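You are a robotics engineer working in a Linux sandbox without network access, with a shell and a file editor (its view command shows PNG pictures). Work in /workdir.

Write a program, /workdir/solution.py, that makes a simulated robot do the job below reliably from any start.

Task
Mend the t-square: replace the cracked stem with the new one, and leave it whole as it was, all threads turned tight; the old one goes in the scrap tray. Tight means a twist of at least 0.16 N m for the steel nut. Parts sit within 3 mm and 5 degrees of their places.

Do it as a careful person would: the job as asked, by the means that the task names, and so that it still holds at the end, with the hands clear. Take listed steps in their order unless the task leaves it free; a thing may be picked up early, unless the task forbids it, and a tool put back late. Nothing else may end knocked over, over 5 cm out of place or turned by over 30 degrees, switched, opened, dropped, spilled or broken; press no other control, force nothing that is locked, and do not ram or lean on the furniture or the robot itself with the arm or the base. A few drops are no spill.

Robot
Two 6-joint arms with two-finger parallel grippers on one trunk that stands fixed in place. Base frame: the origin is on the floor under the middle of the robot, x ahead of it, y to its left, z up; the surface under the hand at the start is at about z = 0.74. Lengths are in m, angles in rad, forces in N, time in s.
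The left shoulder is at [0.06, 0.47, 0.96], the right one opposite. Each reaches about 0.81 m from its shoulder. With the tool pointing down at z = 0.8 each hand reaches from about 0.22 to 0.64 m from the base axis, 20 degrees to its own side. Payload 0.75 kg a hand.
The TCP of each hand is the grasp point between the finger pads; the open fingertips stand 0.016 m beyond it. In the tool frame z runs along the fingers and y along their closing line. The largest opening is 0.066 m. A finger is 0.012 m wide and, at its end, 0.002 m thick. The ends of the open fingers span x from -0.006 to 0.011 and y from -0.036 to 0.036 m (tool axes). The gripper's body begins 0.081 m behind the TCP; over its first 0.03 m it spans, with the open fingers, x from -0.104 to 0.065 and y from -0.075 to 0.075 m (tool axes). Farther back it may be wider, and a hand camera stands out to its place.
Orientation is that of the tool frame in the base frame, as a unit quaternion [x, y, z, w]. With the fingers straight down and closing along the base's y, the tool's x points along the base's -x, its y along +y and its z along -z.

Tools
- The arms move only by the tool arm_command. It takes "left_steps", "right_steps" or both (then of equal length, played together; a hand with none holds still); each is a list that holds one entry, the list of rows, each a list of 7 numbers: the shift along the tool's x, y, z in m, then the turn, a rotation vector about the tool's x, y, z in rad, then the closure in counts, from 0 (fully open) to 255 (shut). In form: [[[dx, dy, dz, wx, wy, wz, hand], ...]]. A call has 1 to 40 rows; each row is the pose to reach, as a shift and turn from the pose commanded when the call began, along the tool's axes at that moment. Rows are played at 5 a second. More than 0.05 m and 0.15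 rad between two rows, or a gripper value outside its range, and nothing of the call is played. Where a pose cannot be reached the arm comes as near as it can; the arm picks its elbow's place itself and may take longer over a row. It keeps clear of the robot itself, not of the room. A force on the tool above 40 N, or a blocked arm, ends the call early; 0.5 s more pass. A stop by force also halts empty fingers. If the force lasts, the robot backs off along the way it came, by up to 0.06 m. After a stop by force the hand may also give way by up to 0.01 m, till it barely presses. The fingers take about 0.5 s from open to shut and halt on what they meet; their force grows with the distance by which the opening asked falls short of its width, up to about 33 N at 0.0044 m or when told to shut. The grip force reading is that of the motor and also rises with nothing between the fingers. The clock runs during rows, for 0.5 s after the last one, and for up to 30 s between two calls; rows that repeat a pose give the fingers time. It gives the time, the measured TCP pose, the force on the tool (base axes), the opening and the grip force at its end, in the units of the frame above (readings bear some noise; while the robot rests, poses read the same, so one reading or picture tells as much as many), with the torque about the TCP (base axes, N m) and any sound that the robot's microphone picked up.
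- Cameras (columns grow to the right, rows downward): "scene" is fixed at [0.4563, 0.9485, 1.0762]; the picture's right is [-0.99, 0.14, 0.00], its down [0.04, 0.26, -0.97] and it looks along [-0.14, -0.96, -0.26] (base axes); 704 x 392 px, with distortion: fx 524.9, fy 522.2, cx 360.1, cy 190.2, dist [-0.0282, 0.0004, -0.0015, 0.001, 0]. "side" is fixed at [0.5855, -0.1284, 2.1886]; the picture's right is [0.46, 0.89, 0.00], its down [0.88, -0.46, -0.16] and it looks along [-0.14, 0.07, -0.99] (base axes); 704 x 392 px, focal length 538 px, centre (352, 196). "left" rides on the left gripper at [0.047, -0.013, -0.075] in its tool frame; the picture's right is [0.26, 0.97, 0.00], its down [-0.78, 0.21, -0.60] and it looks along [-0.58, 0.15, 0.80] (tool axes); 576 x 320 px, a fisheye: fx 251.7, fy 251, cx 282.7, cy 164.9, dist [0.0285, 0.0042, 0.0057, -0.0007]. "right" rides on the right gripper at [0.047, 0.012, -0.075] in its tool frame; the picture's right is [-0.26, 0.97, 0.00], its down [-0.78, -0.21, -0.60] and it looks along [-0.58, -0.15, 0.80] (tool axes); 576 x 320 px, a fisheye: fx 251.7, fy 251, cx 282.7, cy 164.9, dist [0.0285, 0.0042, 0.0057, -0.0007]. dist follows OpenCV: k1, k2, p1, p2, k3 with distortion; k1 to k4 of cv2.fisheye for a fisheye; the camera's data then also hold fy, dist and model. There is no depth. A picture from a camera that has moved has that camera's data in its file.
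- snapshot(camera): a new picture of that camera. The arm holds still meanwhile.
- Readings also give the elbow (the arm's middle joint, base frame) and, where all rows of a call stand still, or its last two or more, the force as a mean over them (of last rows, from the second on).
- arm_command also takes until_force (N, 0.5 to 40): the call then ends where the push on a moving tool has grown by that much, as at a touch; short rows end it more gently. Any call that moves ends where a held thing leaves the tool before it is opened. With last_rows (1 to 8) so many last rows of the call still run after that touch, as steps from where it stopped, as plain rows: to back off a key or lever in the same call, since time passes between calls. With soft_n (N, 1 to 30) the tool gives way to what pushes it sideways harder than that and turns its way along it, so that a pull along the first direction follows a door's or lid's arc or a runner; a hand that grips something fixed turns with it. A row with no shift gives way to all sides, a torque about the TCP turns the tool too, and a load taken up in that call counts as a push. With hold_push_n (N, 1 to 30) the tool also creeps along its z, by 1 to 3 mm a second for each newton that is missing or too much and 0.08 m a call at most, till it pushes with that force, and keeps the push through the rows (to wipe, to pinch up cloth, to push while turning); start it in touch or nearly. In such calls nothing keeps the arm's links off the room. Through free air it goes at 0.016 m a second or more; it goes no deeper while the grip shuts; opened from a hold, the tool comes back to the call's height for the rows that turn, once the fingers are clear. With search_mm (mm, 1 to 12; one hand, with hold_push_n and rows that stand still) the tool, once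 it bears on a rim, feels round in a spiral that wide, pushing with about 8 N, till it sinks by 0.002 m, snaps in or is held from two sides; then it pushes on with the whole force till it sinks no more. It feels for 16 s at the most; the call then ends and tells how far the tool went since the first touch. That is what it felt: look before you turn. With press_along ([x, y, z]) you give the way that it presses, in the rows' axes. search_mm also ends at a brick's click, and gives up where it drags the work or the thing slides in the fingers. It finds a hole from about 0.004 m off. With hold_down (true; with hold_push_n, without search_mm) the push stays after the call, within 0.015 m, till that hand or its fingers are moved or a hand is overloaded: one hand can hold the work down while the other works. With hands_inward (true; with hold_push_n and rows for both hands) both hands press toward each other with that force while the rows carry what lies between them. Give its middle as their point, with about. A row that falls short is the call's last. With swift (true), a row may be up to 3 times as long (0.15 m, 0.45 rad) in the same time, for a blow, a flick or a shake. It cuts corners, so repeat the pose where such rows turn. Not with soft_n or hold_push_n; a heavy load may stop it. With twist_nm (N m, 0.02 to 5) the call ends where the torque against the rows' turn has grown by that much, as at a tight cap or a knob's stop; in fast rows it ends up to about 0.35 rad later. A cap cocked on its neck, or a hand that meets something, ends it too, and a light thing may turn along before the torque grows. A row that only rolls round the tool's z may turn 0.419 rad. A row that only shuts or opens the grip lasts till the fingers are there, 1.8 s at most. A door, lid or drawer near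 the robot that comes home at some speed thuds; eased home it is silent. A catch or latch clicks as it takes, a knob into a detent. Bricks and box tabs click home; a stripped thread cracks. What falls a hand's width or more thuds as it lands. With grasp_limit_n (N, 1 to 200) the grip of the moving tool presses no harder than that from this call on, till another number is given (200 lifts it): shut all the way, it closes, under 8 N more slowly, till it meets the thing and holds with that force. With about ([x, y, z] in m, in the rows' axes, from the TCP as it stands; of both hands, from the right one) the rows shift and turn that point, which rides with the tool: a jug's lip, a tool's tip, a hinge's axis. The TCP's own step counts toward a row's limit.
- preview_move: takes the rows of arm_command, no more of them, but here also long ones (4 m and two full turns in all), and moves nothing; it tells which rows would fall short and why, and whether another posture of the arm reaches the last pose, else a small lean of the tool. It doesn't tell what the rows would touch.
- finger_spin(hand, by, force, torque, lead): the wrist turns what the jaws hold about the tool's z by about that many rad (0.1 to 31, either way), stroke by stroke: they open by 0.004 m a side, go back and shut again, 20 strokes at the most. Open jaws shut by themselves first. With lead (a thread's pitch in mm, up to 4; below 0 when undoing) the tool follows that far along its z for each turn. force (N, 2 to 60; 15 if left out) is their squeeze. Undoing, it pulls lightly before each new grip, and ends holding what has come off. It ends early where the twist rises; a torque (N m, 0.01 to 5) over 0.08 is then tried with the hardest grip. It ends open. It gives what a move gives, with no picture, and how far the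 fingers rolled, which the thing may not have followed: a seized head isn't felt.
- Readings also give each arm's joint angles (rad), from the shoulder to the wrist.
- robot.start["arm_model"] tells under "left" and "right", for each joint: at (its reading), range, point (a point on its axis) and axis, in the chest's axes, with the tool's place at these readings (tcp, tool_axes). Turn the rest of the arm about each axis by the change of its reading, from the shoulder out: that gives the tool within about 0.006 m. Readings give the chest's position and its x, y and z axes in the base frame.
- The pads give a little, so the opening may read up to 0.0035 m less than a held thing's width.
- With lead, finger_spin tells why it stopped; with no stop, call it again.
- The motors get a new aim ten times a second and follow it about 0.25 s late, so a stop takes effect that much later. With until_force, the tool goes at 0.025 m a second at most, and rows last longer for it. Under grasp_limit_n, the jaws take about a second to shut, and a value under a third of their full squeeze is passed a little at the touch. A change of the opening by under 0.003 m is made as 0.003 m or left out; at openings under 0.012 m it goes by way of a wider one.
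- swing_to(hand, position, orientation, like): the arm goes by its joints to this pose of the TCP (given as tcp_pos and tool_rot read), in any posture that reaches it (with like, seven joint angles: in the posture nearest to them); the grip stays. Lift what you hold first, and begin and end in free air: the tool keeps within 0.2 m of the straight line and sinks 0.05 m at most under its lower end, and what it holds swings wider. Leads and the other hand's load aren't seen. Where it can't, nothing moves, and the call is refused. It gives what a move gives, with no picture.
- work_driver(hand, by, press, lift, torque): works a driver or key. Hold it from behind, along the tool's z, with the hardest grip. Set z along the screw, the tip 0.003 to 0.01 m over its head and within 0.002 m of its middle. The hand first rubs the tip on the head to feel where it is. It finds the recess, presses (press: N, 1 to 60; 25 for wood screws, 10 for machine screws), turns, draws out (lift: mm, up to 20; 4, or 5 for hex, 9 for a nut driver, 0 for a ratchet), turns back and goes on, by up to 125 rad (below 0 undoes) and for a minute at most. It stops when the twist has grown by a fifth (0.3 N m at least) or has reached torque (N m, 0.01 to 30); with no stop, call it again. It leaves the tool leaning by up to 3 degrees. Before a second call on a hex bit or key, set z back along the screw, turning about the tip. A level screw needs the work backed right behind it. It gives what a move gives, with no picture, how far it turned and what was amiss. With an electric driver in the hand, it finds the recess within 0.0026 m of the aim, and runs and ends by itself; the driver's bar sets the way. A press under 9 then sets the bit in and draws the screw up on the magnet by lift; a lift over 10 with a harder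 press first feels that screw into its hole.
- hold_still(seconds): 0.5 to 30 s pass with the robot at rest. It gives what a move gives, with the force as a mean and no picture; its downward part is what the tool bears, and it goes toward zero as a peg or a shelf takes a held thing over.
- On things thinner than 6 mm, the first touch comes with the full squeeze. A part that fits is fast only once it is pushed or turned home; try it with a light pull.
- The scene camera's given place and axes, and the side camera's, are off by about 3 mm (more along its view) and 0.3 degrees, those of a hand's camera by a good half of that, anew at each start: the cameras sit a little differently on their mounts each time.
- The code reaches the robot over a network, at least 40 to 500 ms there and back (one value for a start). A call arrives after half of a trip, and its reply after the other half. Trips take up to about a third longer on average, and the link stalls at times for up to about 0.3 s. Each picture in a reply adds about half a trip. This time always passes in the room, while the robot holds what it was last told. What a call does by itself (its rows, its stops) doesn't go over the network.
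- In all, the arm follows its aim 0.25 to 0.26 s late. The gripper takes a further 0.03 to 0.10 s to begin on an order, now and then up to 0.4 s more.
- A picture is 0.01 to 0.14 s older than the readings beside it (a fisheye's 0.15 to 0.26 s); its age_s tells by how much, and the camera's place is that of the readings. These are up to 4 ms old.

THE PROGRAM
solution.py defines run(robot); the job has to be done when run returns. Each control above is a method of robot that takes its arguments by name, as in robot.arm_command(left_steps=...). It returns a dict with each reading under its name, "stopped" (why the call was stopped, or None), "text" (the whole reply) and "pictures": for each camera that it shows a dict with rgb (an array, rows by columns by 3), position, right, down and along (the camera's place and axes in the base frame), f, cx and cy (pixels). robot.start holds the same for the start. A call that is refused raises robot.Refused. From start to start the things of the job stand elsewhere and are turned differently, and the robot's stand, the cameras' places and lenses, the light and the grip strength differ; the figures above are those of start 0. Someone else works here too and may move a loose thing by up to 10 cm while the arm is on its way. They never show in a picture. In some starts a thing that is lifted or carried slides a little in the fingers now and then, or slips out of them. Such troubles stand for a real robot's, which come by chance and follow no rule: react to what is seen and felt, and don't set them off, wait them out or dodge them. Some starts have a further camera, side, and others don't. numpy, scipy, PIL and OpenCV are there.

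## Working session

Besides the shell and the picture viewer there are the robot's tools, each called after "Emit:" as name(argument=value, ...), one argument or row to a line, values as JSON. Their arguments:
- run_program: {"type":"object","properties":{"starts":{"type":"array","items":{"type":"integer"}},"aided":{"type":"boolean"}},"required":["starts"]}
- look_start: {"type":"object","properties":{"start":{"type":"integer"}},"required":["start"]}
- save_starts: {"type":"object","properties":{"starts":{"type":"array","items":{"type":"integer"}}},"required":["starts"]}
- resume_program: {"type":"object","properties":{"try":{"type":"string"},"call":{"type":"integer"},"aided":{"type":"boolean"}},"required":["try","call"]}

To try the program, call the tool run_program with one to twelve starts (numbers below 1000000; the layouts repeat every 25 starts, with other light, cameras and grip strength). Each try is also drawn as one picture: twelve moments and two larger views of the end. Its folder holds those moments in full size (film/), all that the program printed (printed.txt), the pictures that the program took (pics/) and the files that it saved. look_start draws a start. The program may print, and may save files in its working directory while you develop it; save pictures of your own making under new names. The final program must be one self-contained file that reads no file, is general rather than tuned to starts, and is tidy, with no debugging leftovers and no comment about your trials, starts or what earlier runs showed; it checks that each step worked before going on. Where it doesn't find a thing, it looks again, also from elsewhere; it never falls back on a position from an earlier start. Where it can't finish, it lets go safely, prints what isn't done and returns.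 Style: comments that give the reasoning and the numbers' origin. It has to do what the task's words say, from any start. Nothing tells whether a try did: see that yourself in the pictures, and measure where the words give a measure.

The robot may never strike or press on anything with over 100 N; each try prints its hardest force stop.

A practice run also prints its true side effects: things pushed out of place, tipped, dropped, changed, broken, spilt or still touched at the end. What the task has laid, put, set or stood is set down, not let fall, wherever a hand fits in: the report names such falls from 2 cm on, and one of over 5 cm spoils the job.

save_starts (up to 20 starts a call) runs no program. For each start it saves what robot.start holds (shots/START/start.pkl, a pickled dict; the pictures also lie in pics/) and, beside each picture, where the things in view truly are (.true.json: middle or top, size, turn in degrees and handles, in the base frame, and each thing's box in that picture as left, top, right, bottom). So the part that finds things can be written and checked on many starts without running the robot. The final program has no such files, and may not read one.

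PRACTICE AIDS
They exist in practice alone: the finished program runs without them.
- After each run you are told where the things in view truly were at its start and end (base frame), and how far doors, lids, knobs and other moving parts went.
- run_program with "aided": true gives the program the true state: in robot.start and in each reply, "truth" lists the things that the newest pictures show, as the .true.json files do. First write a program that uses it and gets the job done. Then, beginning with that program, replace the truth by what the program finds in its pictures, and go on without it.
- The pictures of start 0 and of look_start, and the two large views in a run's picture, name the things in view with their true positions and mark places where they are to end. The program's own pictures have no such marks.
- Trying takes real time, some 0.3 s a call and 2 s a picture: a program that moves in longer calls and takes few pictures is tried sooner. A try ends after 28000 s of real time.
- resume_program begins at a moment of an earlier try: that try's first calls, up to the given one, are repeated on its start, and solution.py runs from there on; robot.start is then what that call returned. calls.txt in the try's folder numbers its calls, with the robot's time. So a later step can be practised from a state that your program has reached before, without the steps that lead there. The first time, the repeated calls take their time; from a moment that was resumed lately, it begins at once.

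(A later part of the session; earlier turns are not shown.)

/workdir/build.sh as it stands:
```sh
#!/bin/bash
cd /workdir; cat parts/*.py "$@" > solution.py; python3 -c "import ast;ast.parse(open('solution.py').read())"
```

```bash
cd /workdir && cat parts/80_* && cat harness.py drops.py t_fall.py
```

```text
# ---------------------------------------------------------------- the job

class Job(Hands):
    THREAD = 6 * MM  # a nut rises this far before it is free, 1 mm a turn
    NUT_GRIP = TIP + 4.5 * MM  # height of the TCP over a nut: the pads cover its knurled ring
    TRIES = 8

    def __init__(self, robot):
        super().__init__(robot)
        self.slid = pose()  # how far the jig has been drawn from where it stood

    # ---- getting ready

    def survey(self):
        """Finds jig, tray and board, and where the mat is bare."""
        for arm in (self.right, self.left):
            arm.go(pose((0.34, np.sign(arm.chain.shoulder[1]) * 0.23, MAT + 0.28), downward(0)))
        for thing, y in ((self.jig, 0.05), (self.tray, 0.3), (self.board, -0.35)):
            if not thing.known:
                self.find(thing, (0.45, y))
        # Once both hands have seen the jig, each knows where the other is.
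        middle = apply(self.where(self.jig), (0.14, 0, 0))
        for point in ((middle[0] - 0.05, min(middle[1], -0.12)), (0.36, 0.35), (0.36, 0.1)):
            view = self.look_out([[*point, MAT]], 0.24)
            self.look(view, self.jig)
            self.chart(view)
        self.stand_by(self.right)

    def find_all(self):
        for item in self.things + self.parts:
            if not (item.known or item in self.parts and not item.lost):
                self.find(item)

    def in_reach(self, jig, spare):
        """Whether the left hand gets to both nuts upright, as it must to turn them."""
        places = [apply(jig, nut.home[:3, 3] + UP * up) for nut in self.nuts for up in (0.02, 0.05)]
        return all(self.left.reaches(pose(place, downward(0)), spare) for place in places)

    def bring_jig_near(self):
        """Draws the jig nearer if a nut is out of reach, by the least that will do."""
        jig = self.where(self.jig)
        if self.in_reach(jig, self.SPARE):
            return
        # Drawn sideways at its head, a plate turns about a point 0.7 of its length away.
        pivot = pose((0.21, 0, 0))
        moves = sorted(((a, x, y) for a in np.arange(-24, 25, 2) * DEG for x in np.arange(-0.1, 0.101, 0.01)
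                        for y in np.arange(-0.06, 0.061, 0.01)), key=lambda m: np.hypot(0.21 * m[0], 2 * np.hypot(*m[1:])))
        rim = Shape([box(-47, 327, -102, 102, 0, 1, "plate")]).points  # the plate and 12 mm around it
        for move in moves:
            at = lambda share: jig @ pivot @ flat_pose(share * move[1], share * move[2], 0, share * move[0]) @ inverse(pivot)
            if (self.in_reach(at(1), 3 * self.SPARE)
                    and not any(self.height_at(apply(at(share), rim))[1].any() for share in (0.5, 1))):
                return self.slide_jig(at(1))
        raise Setback("the nuts are out of reach")

    def slide_jig(self, goal):
        """Takes the jig by the two stop blocks at the near end of the head and slides it along the mat."""
        arm, jig = self.left, self.jig
        for part in self.held_by(arm):
            self.set_aside(arm, part)
        goal = inverse(self.where(jig)) @ goal
        grips = [pinch((0, side * 0.058, PLATE_TOP + 4 * MM), -side * np.pi / 2, lean * DEG, 1.5 * MM)
                 for lean in (0, 10, 20, 30) for side in (-1, 1)]
        grip = next((grip for grip in grips if all(arm.reaches(raised(self.where(jig) @ T @ grip, up), self.SPARE)
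                                                   for T in (pose(), goal) for up in (0, 0.07))), None)
        if grip is None:
            raise Setback("the setting jig is out of reach")
        self.travel(arm, raised(self.where(jig) @ grip, 0.035))
        arm.jaws(OPENING)
        for _ in range(2):
            self.check(arm, jig)
            arm.go(self.where(jig) @ grip, speed=0.04)
        arm.settle(self.where(jig) @ grip)
        arm.jaws(0)
        if abs(arm.opening - 0.053) > 0.003:  # the blocks' outer faces are 54 mm apart
            raise Setback("the fingers did not get hold of the setting jig")
        self.check(arm, jig)
        goal, beyond = self.where(jig) @ goal, np.zeros(6)
        for tries in range(5):
            before = self.where(jig)
            hold = inverse(before) @ arm.tool
            way = gap(arm.tool, goal @ hold)
            note("slide", way[:2] * 1e3, way[5] / DEG, arm.reply["left_force"], arm.reply["left_ft_torque"], tr("setting jig"))  # DEV
            if np.linalg.norm(way[:2]) < 2 * MM and abs(way[5]) < 1.5 * DEG:
                break
            # The drag holds the soft joints back, so what they fell short is added to the aim.
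            beyond += way * [1, 1, 0, 0, 0, 0.3] * (tries > 0)
            arm.go(shifted(goal @ hold, np.clip(beyond, -0.015, 0.015)), speed=0.025, free=False)
            self.map.move(jig, arm.tool @ inverse(hold))
            self.map.loosen(jig, 3 * MM, 2 * DEG)
            self.check(arm, jig)
            self.slid = self.where(jig) @ inverse(before) @ self.slid
        arm.jaws(OPENING)
        arm.rise(0.04, speed=0.06)
        self.map.loosen(jig, 1 * MM, 1 * DEG)
        self.check(arm, jig)

    def put_jig_back(self):
        if np.abs(self.slid - pose()).max() > 0:
            self.slide_jig(inverse(self.slid) @ self.where(self.jig))

    # ---- the nuts

    def nut_grips(self, nut):
        """Upright on its axis, the wrist turned as little as will do; leaning, if it lies far out."""
        straight = self.left.bearing(self.where(nut)) - yaw_of(self.where(nut))
        facings = straight + np.array([0, 20, -20, 40, -40, 60, -60, 80, -80]) * DEG
        return ([pose(UP * self.NUT_GRIP, downward(facing)) for facing in facings]
                + [pinch(UP * 8 * MM, facing, lean * DEG, 3.5 * MM) for lean in (15, 30) for facing in facings])

    def grip_on_stud(self, nut, start, inset=0.0):
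        """Winds the open hand to `start` and takes a nut on its stud. Gives its rise over the seat.

        With `inset` the nut comes that much nearer to the pads' middle, off the wrist's axis.
        """
        arm = self.left
        over = lambda: pose(self.where(nut)[:3, 3] + UP * self.NUT_GRIP, downward(heading(arm.tool))) @ pose((-inset, 0, 0))
        if np.linalg.norm((over() - arm.tool)[:3, 3]) > 0.008 or not arm.upright:
            self.travel(arm, raised(self.where(nut) @ self.nut_grips(nut)[0], 0.025))
        arm.jaws(NUT_WIDTH + 0.02)
        # As the wrist winds back, the fingertips sweep over the strip.
        clearance = arm.tool[2, 3] - TIP - MAT - NUT_SEAT
        if clearance < 4 * MM:
            arm.rise(6 * MM - clearance, speed=0.04)
        arm.wind(start)
        if (arm.tool - over())[2, 3] > 0.012:
            self.check(arm, self.jig)
            arm.go(raised(over(), 2 * MM), speed=0.04)
        nut.sure = False
        self.map.loosen(self.jig, 0.7 * MM, 0.3 * DEG)  # turning a nut may shift the jig a little
        if not self.see(self.check(arm, self.jig), nut, leeway((0.3, 0.3, 1), 0.3)):
            raise self.lose(nut)
        rise = float(np.clip((nut.place - nut.home)[2, 3], 0, self.THREAD))
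        nut.place = raised(nut.home, rise)
        arm.settle(over())
        rep(arm, "grip", self.where(nut))  # DEV
        # The head lies loose between low blocks, and a hand that crept upward would lift it out.
        self.shut_on(arm, nut, press=3 * MM)
        return rise

    def remove_nut(self, nut):
        arm, stroke = self.left, STROKE / (2 * np.pi) * MM
        for _ in range(14):
            if not nut.on_studs:
                break
            rise = self.grip_on_stud(nut, STROKE / 2)
            arm.roll(-STROKE)
            nut.place = raised(nut.home, min(rise + stroke, self.THREAD))
            # The turns count only as far as the pictures show that the nut has followed.
            nut.undone = min(nut.undone, rise + MM) + stroke
            note("undo", rise * 1e3, nut.undone * 1e3, tr("steel nut"))  # DEV
            if nut.undone > self.THREAD + 0.3 * MM:
                self.take_over(arm, nut, pose(UP * self.NUT_GRIP, downward(heading(arm.tool) - yaw_of(self.where(nut)))))
        else:
            raise Setback(f"the {nut.name} does not come off")
        self.take(arm, nut, self.nut_grips(nut))
        arm.wind(0)
        self.set_aside(arm, nut)

    def fit_nut(self, nut):
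        arm = self.left
        if not nut.on_studs:
            self.take(arm, nut, self.nut_grips(nut))
            if -nut.place[2, 2] < np.cos(8 * DEG):  # askew in the fingers, it could not be turned
                self.set_aside(arm, nut)
                self.take(arm, nut, self.nut_grips(nut))
            self.put_on(arm, nut, NUT_SEAT + self.THREAD)
        for _ in range(14):
            rise = self.grip_on_stud(nut, -STROKE / 2)
            # The stop on twist comes late in fast rows, so the last turns are made at half speed.
            free = arm.roll(STROKE, rate=0.4 if rise > 1.8 * MM else 0.2, twist_nm=0.1)
            turned = arm.rolled + STROKE / 2
            rise -= turned / (2 * np.pi) * MM
            nut.place = raised(nut.home, max(rise, 0))
            rep(arm, "stroke to %.2f" % (rise * 1e3), self.where(self.jig)); note(tr("steel nut"))  # DEV
            if not free and rise > 2 * MM:
                arm.roll(-min(turned + 0.2, STROKE))  # it binds well above its seat: ease it back
            elif not free and self.tighten(nut):
                break
        else:
            raise Setback(f"the {nut.name} did not come tight")
        arm.jaws(NUT_WIDTH + 0.012)
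        arm.rise(0.03, speed=0.08)
        self.confirm(nut, 4 * MM)  # its height shows less well from here than it did between the fingers

    def tighten(self, nut):
        """Turns a seated nut on in small steps; True if it took more than the 0.16 N m asked for.

        The reading holds about 0.04 N m of the wrist's own friction and 0.025 of noise, so the
        mean of two should reach 0.28. A weak gripper slips before that, with a peak each time the
        pads ride over one of the nut's twelve corners; then two fresh grips have to reach 0.21.
        """
        arm, peaks = self.left, []
        for _ in range(4):
            self.grip_on_stud(nut, -0.3, inset=2 * MM)
            start, twists = arm.tool, [0.0]
            for _ in range(14):  # 0.2 rad to take up the give, and a twelfth of a turn
                arm.roll(0.05)
                twists.append(arm.reply[arm.side + "_ft_torque"][2])
                # Slipping pads also wander, and would come off the nut in the end.
                way = (arm.tool - start)[:3, 3]
                if np.mean(twists[-2:]) > 0.28 or np.linalg.norm(way[:2]) > 2.5 * MM or way[2] > 1.5 * MM:
                    break
            peaks.append(np.convolve(twists, [0.5, 0.5]).max())
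            note("tighten", twists, way * 1e3, tr("steel nut"))  # DEV
            if peaks[-1] > 0.28 or sum(peak > 0.21 for peak in peaks) >= 2:
                return True
            if peaks[-1] < 0.14:  # it is not on its seat after all
                break
        return False

    def confirm(self, part, within):
        """Makes sure by a picture that a part sits down on its seat."""
        if not self.see(self.check(self.left, self.jig), part, leeway((0.5, 0.5, 2), (2, 1, 0.5))):
            raise self.lose(part)
        note("confirm", part.name, (part.place - part.home)[:3, 3] * 1e3)  # DEV
        off = (part.place - part.home)[:3, 3]
        if max(np.linalg.norm(off[:2]), off[2]) > within:
            raise Setback(f"the {part.name} is not down on its seat")
        part.place, part.sure = part.home, True

    # ---- strip and stems

    def strip_grips(self):
        """Across the strip's middle, the tips 2.5 mm over its underside, the wrist least turned at the jig."""
        straight = self.left.bearing(self.where(self.jig)) - yaw_of(self.where(self.jig))
        facings = sorted((np.pi / 2, -np.pi / 2), key=lambda a: abs(wrap(a - straight)))
        return [pinch((0, 0, 2.5 * MM), a, lean * DEG, 0) for lean in (0, 12, 24) for a in facings]

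    def remove_strip(self):
        self.take(self.left, self.strip, self.strip_grips())
        self.set_aside(self.left, self.strip)

    def fit_strip(self):
        self.take(self.left, self.strip, self.strip_grips())
        self.put_on(self.left, self.strip, STRIP_SEAT)
        self.left.rise(0.035, speed=0.08)
        self.confirm(self.strip, 2.5 * MM)

    def head_grips(self):
        """Across the shank just behind the head, from where the camera sees both holes.

        The tips go 2 mm past the underside, and the hand leans as far as it must to reach the seat.
        """
        grips = [pinch((49 * MM, 0, STEM_HEIGHT / 2), 0, lean * DEG, 5.5 * MM) for lean in (8, 13, 18, 23)]
        seat = self.where(self.jig) @ self.old.home
        return [grip for grip in grips[:-1] if self.left.reaches(raised(seat, 0.04) @ grip, 0.012)] + grips[-1:]

    def scrap_old_stem(self):
        arm, stem = self.left, self.old
        self.take(arm, stem, self.head_grips())
        # The tail points away from the robot, and the stem's middle goes to the tray's.
        way = 0 if np.cos(yaw_of(self.where(self.tray))) > 0 else np.pi
        at = lambda height: self.where(self.tray) @ flat_pose(0, 0, height, way) @ pose((-0.134, 0, 0)) @ inverse(stem.place)
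        # The fingertips stand out below the stem, so it is let go 5 mm over the tray's floor.
        for height, speed in ((0.065, 0.15), (0.04, 0.08), (0.016, 0.05)):
            arm.go(at(height), speed=speed)
            self.see_held(self.check(arm, self.tray), stem)
        arm.go(at(0.009), speed=0.02)
        rep(arm, "in tray"); note(tr("cracked stem"))  # DEV
        self.release(arm, stem, self.tray, 4 * MM)
        arm.rise(0.12, speed=0.1)
        self.see_lying(self.check(arm, self.tray), stem)
        if (np.abs(apply(stem.place, STEM.points)) > [0.182, 0.067, 0.02]).any():
            raise Setback("the cracked stem does not lie inside the scrap tray")

    def hand_over(self):
        """The right hand fetches the new stem by its tail and holds it out for the left."""
        left, right, stem = self.left, self.right, self.new
        grip = self.head_grips()[0]
        meeting = flat_pose(0.42, 0.15, MAT + 0.07, -np.pi / 2)  # both arms reach it with room to spare
        self.travel(left, pose((0, 0.08, 0.08)) @ meeting @ grip)
        left.jaws(OPENING)
        # Leaning back by 20 degrees, the hand keeps clear of the left one and sees the whole stem.
        self.take(right, stem, [pinch((along * MM, 0, STEM_HEIGHT / 2), np.pi, 20 * DEG, 5.5 * MM) for along in (252, 270, 212)])
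        right.go(self.level(stem, np.r_[self.where(stem)[:2, 3], meeting[2, 3]]) @ inverse(stem.place), meeting @ inverse(stem.place))
        self.see_held(self.snap(right), stem)
        place = stem.place
        for height, shift, angle in ((0.05, 8, 3), (0.02, 2, 1), (0, 1, 1)):
            T = raised(self.where(stem) @ grip, height)
            left.go(T, speed=0.08 if height else 0.04)
            if not self.see(self.snap(left), stem, leeway(shift, angle, (0.08, 0, 0))):
                stem.place = place
                raise Setback("the left hand does not see the new stem")
        left.settle(self.where(stem) @ grip)
        self.shut_on(left, stem)
        self.take_over(left, stem, grip)
        right.jaws(OPENING)
        right.rise(0.04, speed=0.15)
        self.stand_by(right)

    def fit_new_stem(self):
        arm, stem = self.left, self.new
        if stem.holder is self.right or stem.holder is not arm and self.choose(arm, stem, self.head_grips()) is None:
            self.hand_over()
        self.take(arm, stem, self.head_grips())
        self.put_on(arm, stem, STEM_SEAT)
        arm.rise(0.045, speed=0.08)
        self.confirm(stem, 2.5 * MM)

    # ---- the whole

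    def steps(self):
        first, second = self.nuts
        return [("take off the first nut", lambda: self.remove_nut(first)),
                ("take off the second nut", lambda: self.remove_nut(second)),
                ("take off the clamp strip", self.remove_strip),
                ("lay the cracked stem in the scrap tray", self.scrap_old_stem),
                ("fit the new stem", self.fit_new_stem),
                ("fit the clamp strip", self.fit_strip),
                ("screw the first nut tight", lambda: self.fit_nut(first)),
                ("screw the second nut tight", lambda: self.fit_nut(second))]

    def attempt(self, *actions):
        """Does some actions in a row, and all of them again after a setback. True once they are done."""
        for tries in range(self.TRIES):
            try:
                if tries:
                    self.recover()
                for action in actions:
                    action()
                return True
            except (Setback, self.robot.Refused) as setback:
                print(f"setback: {setback}")
                note("SETBACK", setback)  # DEV
        return False

    def let_go(self):
        """Sets down whatever is still held, and takes both hands away."""
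        for arm in (self.left, self.right):
            for part in self.held_by(arm):
                arm.rise(2 * MM - self.gaps(part, self.where(part)).min(), speed=0.04)
                self.release(arm, part, None, self.where(part)[2, 3])
            self.stand_by(arm)
            arm.jaws(OPENING)

    def work(self):
        undone = self.steps()
        resumed = hasattr(self, "step"); undone = undone[getattr(self, "step", 0):]  # DEV
        if resumed: self.survey = lambda: None  # DEV
        if self.attempt(self.survey):
            self.__dict__.pop("survey", None); self.step = 8 - len(undone); checkpoint(self, "s%d" % self.step)  # DEV
            while undone and self.attempt(self.find_all, self.bring_jig_near, undone[0][1]):
                undone.pop(0)
                self.step = 8 - len(undone); checkpoint(self, "s%d" % self.step)  # DEV
        missing = [name for name, _ in undone]
        if not self.attempt(self.let_go if undone else self.find_all, self.put_jig_back):
            missing.append("put the setting jig back")
        if not self.attempt(self.let_go):
            missing.append("take the hands away")
        print("not done: " + "; ".join(missing) if missing else "the t-square is mended")


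def run(robot):
    Job(robot).work()


# ======== development harness (not part of the final program)
import pickle,io,base64,zlib
LOG=[]
class Spy:
    def __init__(s,robot,n=0): s.r=robot; s.start=robot.start; s.Refused=robot.Refused; s.n=n; s.last=robot.start; s.seen=robot.start.get('truth',[])
    def __getattr__(s,name):
        def call(**kw):
            r=getattr(s.r,name)(**kw); s.n+=1; s.last=r
            if r.get('truth'): s.seen=r['truth']
            for l in extra(r):
                if l and not l.startswith(QUIET): note('TEXT',name,l[:200])
            LOG.append((s.n,name,kw,r)); return r
        return call
SPY=None
QUIET=('taken',)
def tr(*names):
    return [(t['name'][:9],t['centre'],t['yaw'],t['tilt']) for t in SPY.seen if t['name'] in names and 'centre' in t]
def extra(r):
    return [l for l in r['text'].split('\n') if not any(l.startswith(k) for k in ('left_','right_','chest','time','left joints','right joints'))]
def note(*a): print(f'[{SPY.n}]',*a,file=open('notes.txt','a'))
def rep(arm,tag,frame=None):
    r=arm.reply; T=arm.tool if frame is None else inverse(frame)@arm.tool
    note(f'{tag} t={r["time"]} tcp',np.round(T[:3,3]*1e3,1),'tilt',np.round(T[:2,2]/DEG,1),'j6 %.2f'%arm.q[5],'w',arm.opening,'F',r.get(arm.side+'_mean force',r[arm.side+'_force']),'Mz',r[arm.side+'_ft_torque'][2],'g',r[arm.side+'_grasp_force'],r['stopped'] or '',extra(r) or '')
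class P(pickle.Pickler):
    def persistent_id(s,o):
        if o is SPY: return 'SPY'
        if isinstance(o,type) and globals().get(o.__name__) is o and o.__module__==P.__module__: return o.__name__
        if isinstance(o,Shape):
            for k,v in globals().items():
                if v is o: return k
class U(pickle.Unpickler):
    def persistent_load(s,k): return globals()[k]
def checkpoint(job,name):
    b=io.BytesIO(); P(b,protocol=2).dump((SPY.n,job)); open(f'cp_{name}.pkl','wb').write(b.getvalue()); note('checkpoint',name)
KEEP=[]
def keep(V,name,f):
    KEEP.append((SPY.n,name,V.rgb.astype(np.uint8) if not KEEP or KEEP[-1][0]!=SPY.n else KEEP[-1][2],{k:v for k,v in V.__dict__.items() if k not in('rgb','log','arm','hidden')},V.arm.mount,V.arm.opening,f.T,(f.edges.pixels,f.found) if f.count else None))
RESUME=None
def run(robot):
    global SPY
    np.set_printoptions(precision=2,suppress=True,linewidth=200)
    SPY=Spy(robot); pickle.dump({k:v for k,v in robot.start.items() if k!='pictures'},open('start.pkl','wb'))
    try:
        if RESUME:
            SPY.n,job=U(io.BytesIO(zlib.decompress(base64.b64decode(RESUME)))).load()
        else: job=Job(SPY)
        job.work()
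    except Exception as e:
        import traceback; note(traceback.format_exc()); print('FAILED',SPY.n,repr(e))
    finally: pickle.dump([(n,a,k,{x:y for x,y in r.items() if x!='pictures'}) for n,a,k,r in LOG],open('log.pkl','wb')); pickle.dump(KEEP,open('keep.pkl','wb'))


# ======== drop tests
RNG=None
COUNT={'first nut':3,'second nut':3,'clamp strip':6,'cracked stem':2,'new stem':0}
_lift=Job.lift
def lift(self,arm,part):
    global RNG
    if RNG is None: RNG=np.random.default_rng(int(abs(SPY.start['left_tcp_pos'][0])*1e4)+int(abs(SPY.start['right_tcp_pos'][1])*1e7)+SEED)
    _lift(self,arm,part)
    if COUNT.get(part.name,0)<=0 or arm is not self.left: return
    COUNT[part.name]-=1
    big=part.shape is STEM
    for _ in range(200):
        r=RNG.choice([0.003,0.012,0.035]) if not big else RNG.choice([0.002,0.01])
        tilt=RNG.normal(0,1,3)*np.array([1,1,.7])*DEG*(RNG.choice([3,15]) if not big else 2)
        T=self.where(self.jig)@pose(np.r_[part.home[:2,3]+RNG.normal(0,r,2),0.066],turn(tilt))
        if part in self.nuts: T=T@flat_pose(0,0,0,yaw_of(self.where(part))-yaw_of(T))
        low=apply(T,part.shape.points)[:,2].min()
        T=raised(T,max(0,MAT+0.06-low))
        if arm.reaches(T@inverse(part.place),0.005) and T[0,3]>0.34 and (T@inverse(part.place))[2,2]<-np.cos(30*DEG): break
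    arm.go(T@inverse(part.place))
    arm.jaws(part.width+0.02); arm.jaws(0)
    note('DROP',part.name,(inverse(self.where(self.jig))@T)[:3,3]*1e3,tilt/DEG)
    raise Setback('dropped on purpose')
Job.lift=lift
Job.TRIES=14
_regain=Job.regain
def regain(self,item):
    _regain(self,item)
    if item in self.parts:
        T=inverse(self.where(self.jig))@self.where(item); top=item.shape.points[:,2].max()
        note('REGAIN',item.name,apply(T,(0.134*(item.shape is STEM),0,top/2))*1e3,'yaw %.0f tilt %.0f'%(yaw_of(T)/DEG,np.arccos(min(T[2,2],1))/DEG),'flat',item.flat,'studs',item.on_studs,'TRUE',rel(item))
Job.regain=regain
def rel(item):
    J=TRUTH.get('setting jig')
    if not J: return
    Tj=flat_pose(*J['centre'][:2],MAT,J['yaw']*DEG)@pose((-0.14,0,0))
    return [(apply(inverse(Tj),t['centre'])*1e3,round(t['yaw']-J['yaw']),t['tilt']) for t in SPY.seen if 'centre' in t and (t['name']==item.name or 'nut' in item.name and 'nut' in t['name'])]
TRUTH={}
_snap=Job.snap
def snap(self,arm):
    v=_snap(self,arm); TRUTH.update({t['name']:t for t in SPY.seen if 'centre' in t}); return v
Job.snap=snap
_steps=Job.steps
Job.steps=lambda self:_steps(self)[:4]
SEED=0
from dev import *
import types
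def truth_at(run):
    d=sorted(glob.glob(f'/workdir/runs/{run}*'))[0]
    log=pickle.load(open(d+'/log.pkl','rb')); out={}; cur={}
    for n,a,k,r in log:
        for t in r.get('truth') or []:
            if 'centre' in t and 'nut' not in t['name']: cur[t['name']]=t
        out[n]=dict(cur)
    return d,out
def tpose(t,dx=0): return flat_pose(*t['centre'][:2],MAT,t['yaw']*DEG)@pose((dx,0,0))
def bench(d,th):
    R=types.SimpleNamespace(start=pickle.load(open(d+'/start.pkl','rb'))); B=Job(R)
    for thing,dx in ((B.jig,-.14),(B.tray,0),(B.board,-.134)):
        if thing.name in th: B.map.move(thing,tpose(th[thing.name],dx)); thing.known=True
    return B
class FA:
    pass
def setup(B,V):
    T=[f for f in V.fits if f[0]=='setting jig'][0][1]
    a=FA(); a.mount=V.mount; a.tool=B.where(B.jig)@inverse(T)@V.mount; V.arm=a; V.hidden=finger_mask(V,V.mount,V.opening)
if __name__=='__main__':
    run,pname=sys.argv[1],sys.argv[2]; lo,hi,step=map(int,sys.argv[3:6])
    K=keeps(run); d,TH=truth_at(run); ims=[]
    for n in [n for n in K if lo<=n<=hi and any(f[0]=='setting jig' for f in K[n].fits)][::step]:
        th=TH[n] or start_truth(int(run.split('start')[1])%25)
        B=bench(d,th); V=K[n]; setup(B,V); part=[p for p in B.parts if p.name.startswith(pname)][0]
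        if pname=='clamp':
            for q in B.nuts: q.lost=True
        B.lose(part); t=time.time(); ok=B.spot_part(V,part)
        fs=sorted(B.fits,key=lambda f:(not f.believed,-f.evidence))
        print(n,'%.1fs'%(time.time()-t),len(fs),fs[0].text if fs else '')
        if fs: ims.append(label(draw(V,fs[0],1.0),n))
    cv2.imwrite('v/a.png',tile(ims[:12],3))
```

```bash
cd /workdir && ./build.sh harness.py && ls runs | tail -20 && cat dev.py | head -60 && timeout 500 python3 t_fall.py 025_start15 first 104 230 5 2>&1 | tail -30
```

```text
022_start51
022_start56
022_start66
024_start100
024_start102
024_start103
024_start104
024_start105
024_start107
024_start108
024_start109
024_start110
024_start111
024_start112
024_start116
025_start14
025_start15
025_start16
026_start110
026_start112
import glob,pickle,json,sys,time
def load_parts(upto='99'):
    g=globals()
    for f in sorted(glob.glob('/workdir/parts/*.py')):
        if f.split('/')[-1][:2]<=upto: exec(compile(open(f).read(),f,'exec'),g)
load_parts()
np.set_printoptions(precision=2,suppress=True,linewidth=200)
def tool_of(r,side): return pose(r[side+'_tcp_pos'],Rotation.from_quat(r[side+'_tool_rot']).as_matrix())
def gam(rgb,g=0.6): return np.ascontiguousarray((255*(np.asarray(rgb)[...,::-1]/255.)**g).astype(np.uint8))
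def tile(ims,cols):
    h=max(i.shape[0] for i in ims); w=max(i.shape[1] for i in ims)
    M=np.zeros(((len(ims)+cols-1)//cols*h,cols*w,3),np.uint8)
    for k,i in enumerate(ims): M[k//cols*h:k//cols*h+i.shape[0],k%cols*w:k%cols*w+i.shape[1]]=i
    return M
def start_truth(s):
    th={}
    for f in glob.glob(f'/workdir/shots/{s}/pics/*.true.json'):
        for t in json.load(open(f))['things']:
            if 'centre' in t: th[t['name']]=t
    return th
def rectify(V,T,z,x0,x1,y0,y1,s=5,g=0.5,grid=10):
    X,Y=np.meshgrid(np.arange(x0,x1,1/s),np.arange(y1,y0,-1/s))
    P=np.stack([X,Y,np.full_like(X,z)],-1)*MM
    im=gam(V.sample(V.rgb,V.project(apply(T,P))),g)
    for x in range(int(np.ceil(x0/grid))*grid,x1,grid):
        for y in range(int(np.ceil(y0/grid))*grid,y1,grid):
            cv2.circle(im,(int((x-x0)*s),int((y1-y)*s)),1,(255,255,0),-1)
        if x%20==0: cv2.putText(im,str(x),(int((x-x0)*s)-8,12),0,.4,(255,0,255))
    for y in range(int(np.ceil(y0/grid))*grid,y1,grid):
        if y%20==0: cv2.putText(im,str(y),(0,int((y1-y)*s)+4),0,.4,(255,0,255))
    return im
def draw(V,fs,s=1.6):
    im=cv2.resize(gam(V.rgb),None,fx=s,fy=s,interpolation=cv2.INTER_CUBIC)
    for f in (fs if isinstance(fs,list) else [fs]):
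      if f.count:
        for p,ok in zip(f.edges.pixels,f.found): cv2.circle(im,tuple(((p+.5)*s*16-8).astype(int)),14,(0,255,0) if ok else (0,0,255),-1,cv2.LINE_AA,4)
    return im
def keeps(d):
    out={}
    for n,name,rgb,att,mount,opening,T,*e in pickle.load(open(sorted(glob.glob(f'/workdir/runs/{d}*/keep.pkl'))[0],'rb')):
        if n not in out:
            V=View.__new__(View); V.__dict__.update(att); V.rgb=rgb.astype(np.float32); V.log=np.log(cv2.GaussianBlur(V.rgb,(0,0),0.6)+6); V.fits=[]; out[n]=V
        V=out[n]; V.mount,V.opening,V.T,V.name=mount,opening,T,name; V.fits.append((name,T,e[0] if e else None))
    return out
def label(im,t): cv2.putText(im,str(t),(3,14),0,.5,(0,255,255),1); return im
def shown(V,s=1.0,g=.7):
    im=cv2.resize(gam(V.rgb,g),None,fx=s,fy=s,interpolation=cv2.INTER_CUBIC)
    for k,(name,T,e) in enumerate(V.fits):
        if e is not None:
            for p,ok in zip(*e): cv2.circle(im,tuple(((p+.5)*s*16-8).astype(int)),12,[(0,255,0),(255,255,0),(255,128,0)][k%3] if ok else (0,0,255),-1,cv2.LINE_AA,4)
    return im
def note(*a): pass
def keep(*a): pass
106 5.5s 118 [ 49. -25.  52.] yaw -8 tilt 135 0.73 0.70 w0.72 n45 ev100 gap 6 12 True BELIEVED
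116 5.7s 110 [  -8. -167.   15.] yaw -0 tilt 134 0.72 0.53 w0.69 n40 ev84 gap 3 6 False 
126 6.1s 118 [-93. -13.  23.] yaw 116 tilt 150 0.69 0.69 w0.67 n38 ev83 gap -12 -2 True BELIEVED
136 6.4s 114 [173. 127.  11.] yaw 2 tilt 27 0.51 0.51 w0.49 n33 ev47 gap 3 4 False 
146 5.1s 116 [-38. -96.  22.] yaw 10 tilt 62 0.76 0.76 w0.59 n29 ev32 gap 1 11 True BELIEVED
156 6.3s 118 [488. 121.  20.] yaw 21 tilt 109 0.67 0.67 w0.56 n26 ev27 gap -1 2 True BELIEVED
166 6.5s 116 [382.  36.  11.] yaw -54 tilt 110 0.52 0.52 w0.51 n34 ev51 gap -2 1 False 
179 6.1s 118 [452. -23.  32.] yaw -0 tilt 180 0.59 0.59 w0.58 n33 ev58 gap 1 1 False 
190 6.0s 118 [ 185. -111.   14.] yaw -4 tilt 135 0.69 0.53 w0.69 n40 ev85 gap 2 5 False 
200 5.6s 114 [395. 203.  24.] yaw 24 tilt 105 0.63 0.62 w0.61 n28 ev52 gap -5 3 True BELIEVED
211 4.9s 112 [670. 155.  10.] yaw 1 tilt 78 0.50 0.50 w0.48 n35 ev48 gap -0 2 False 
221 6.1s 112 [-160. -225.   22.] yaw 114 tilt 146 0.81 0.65 w0.82 n44 ev108 gap -11 8 False 
```

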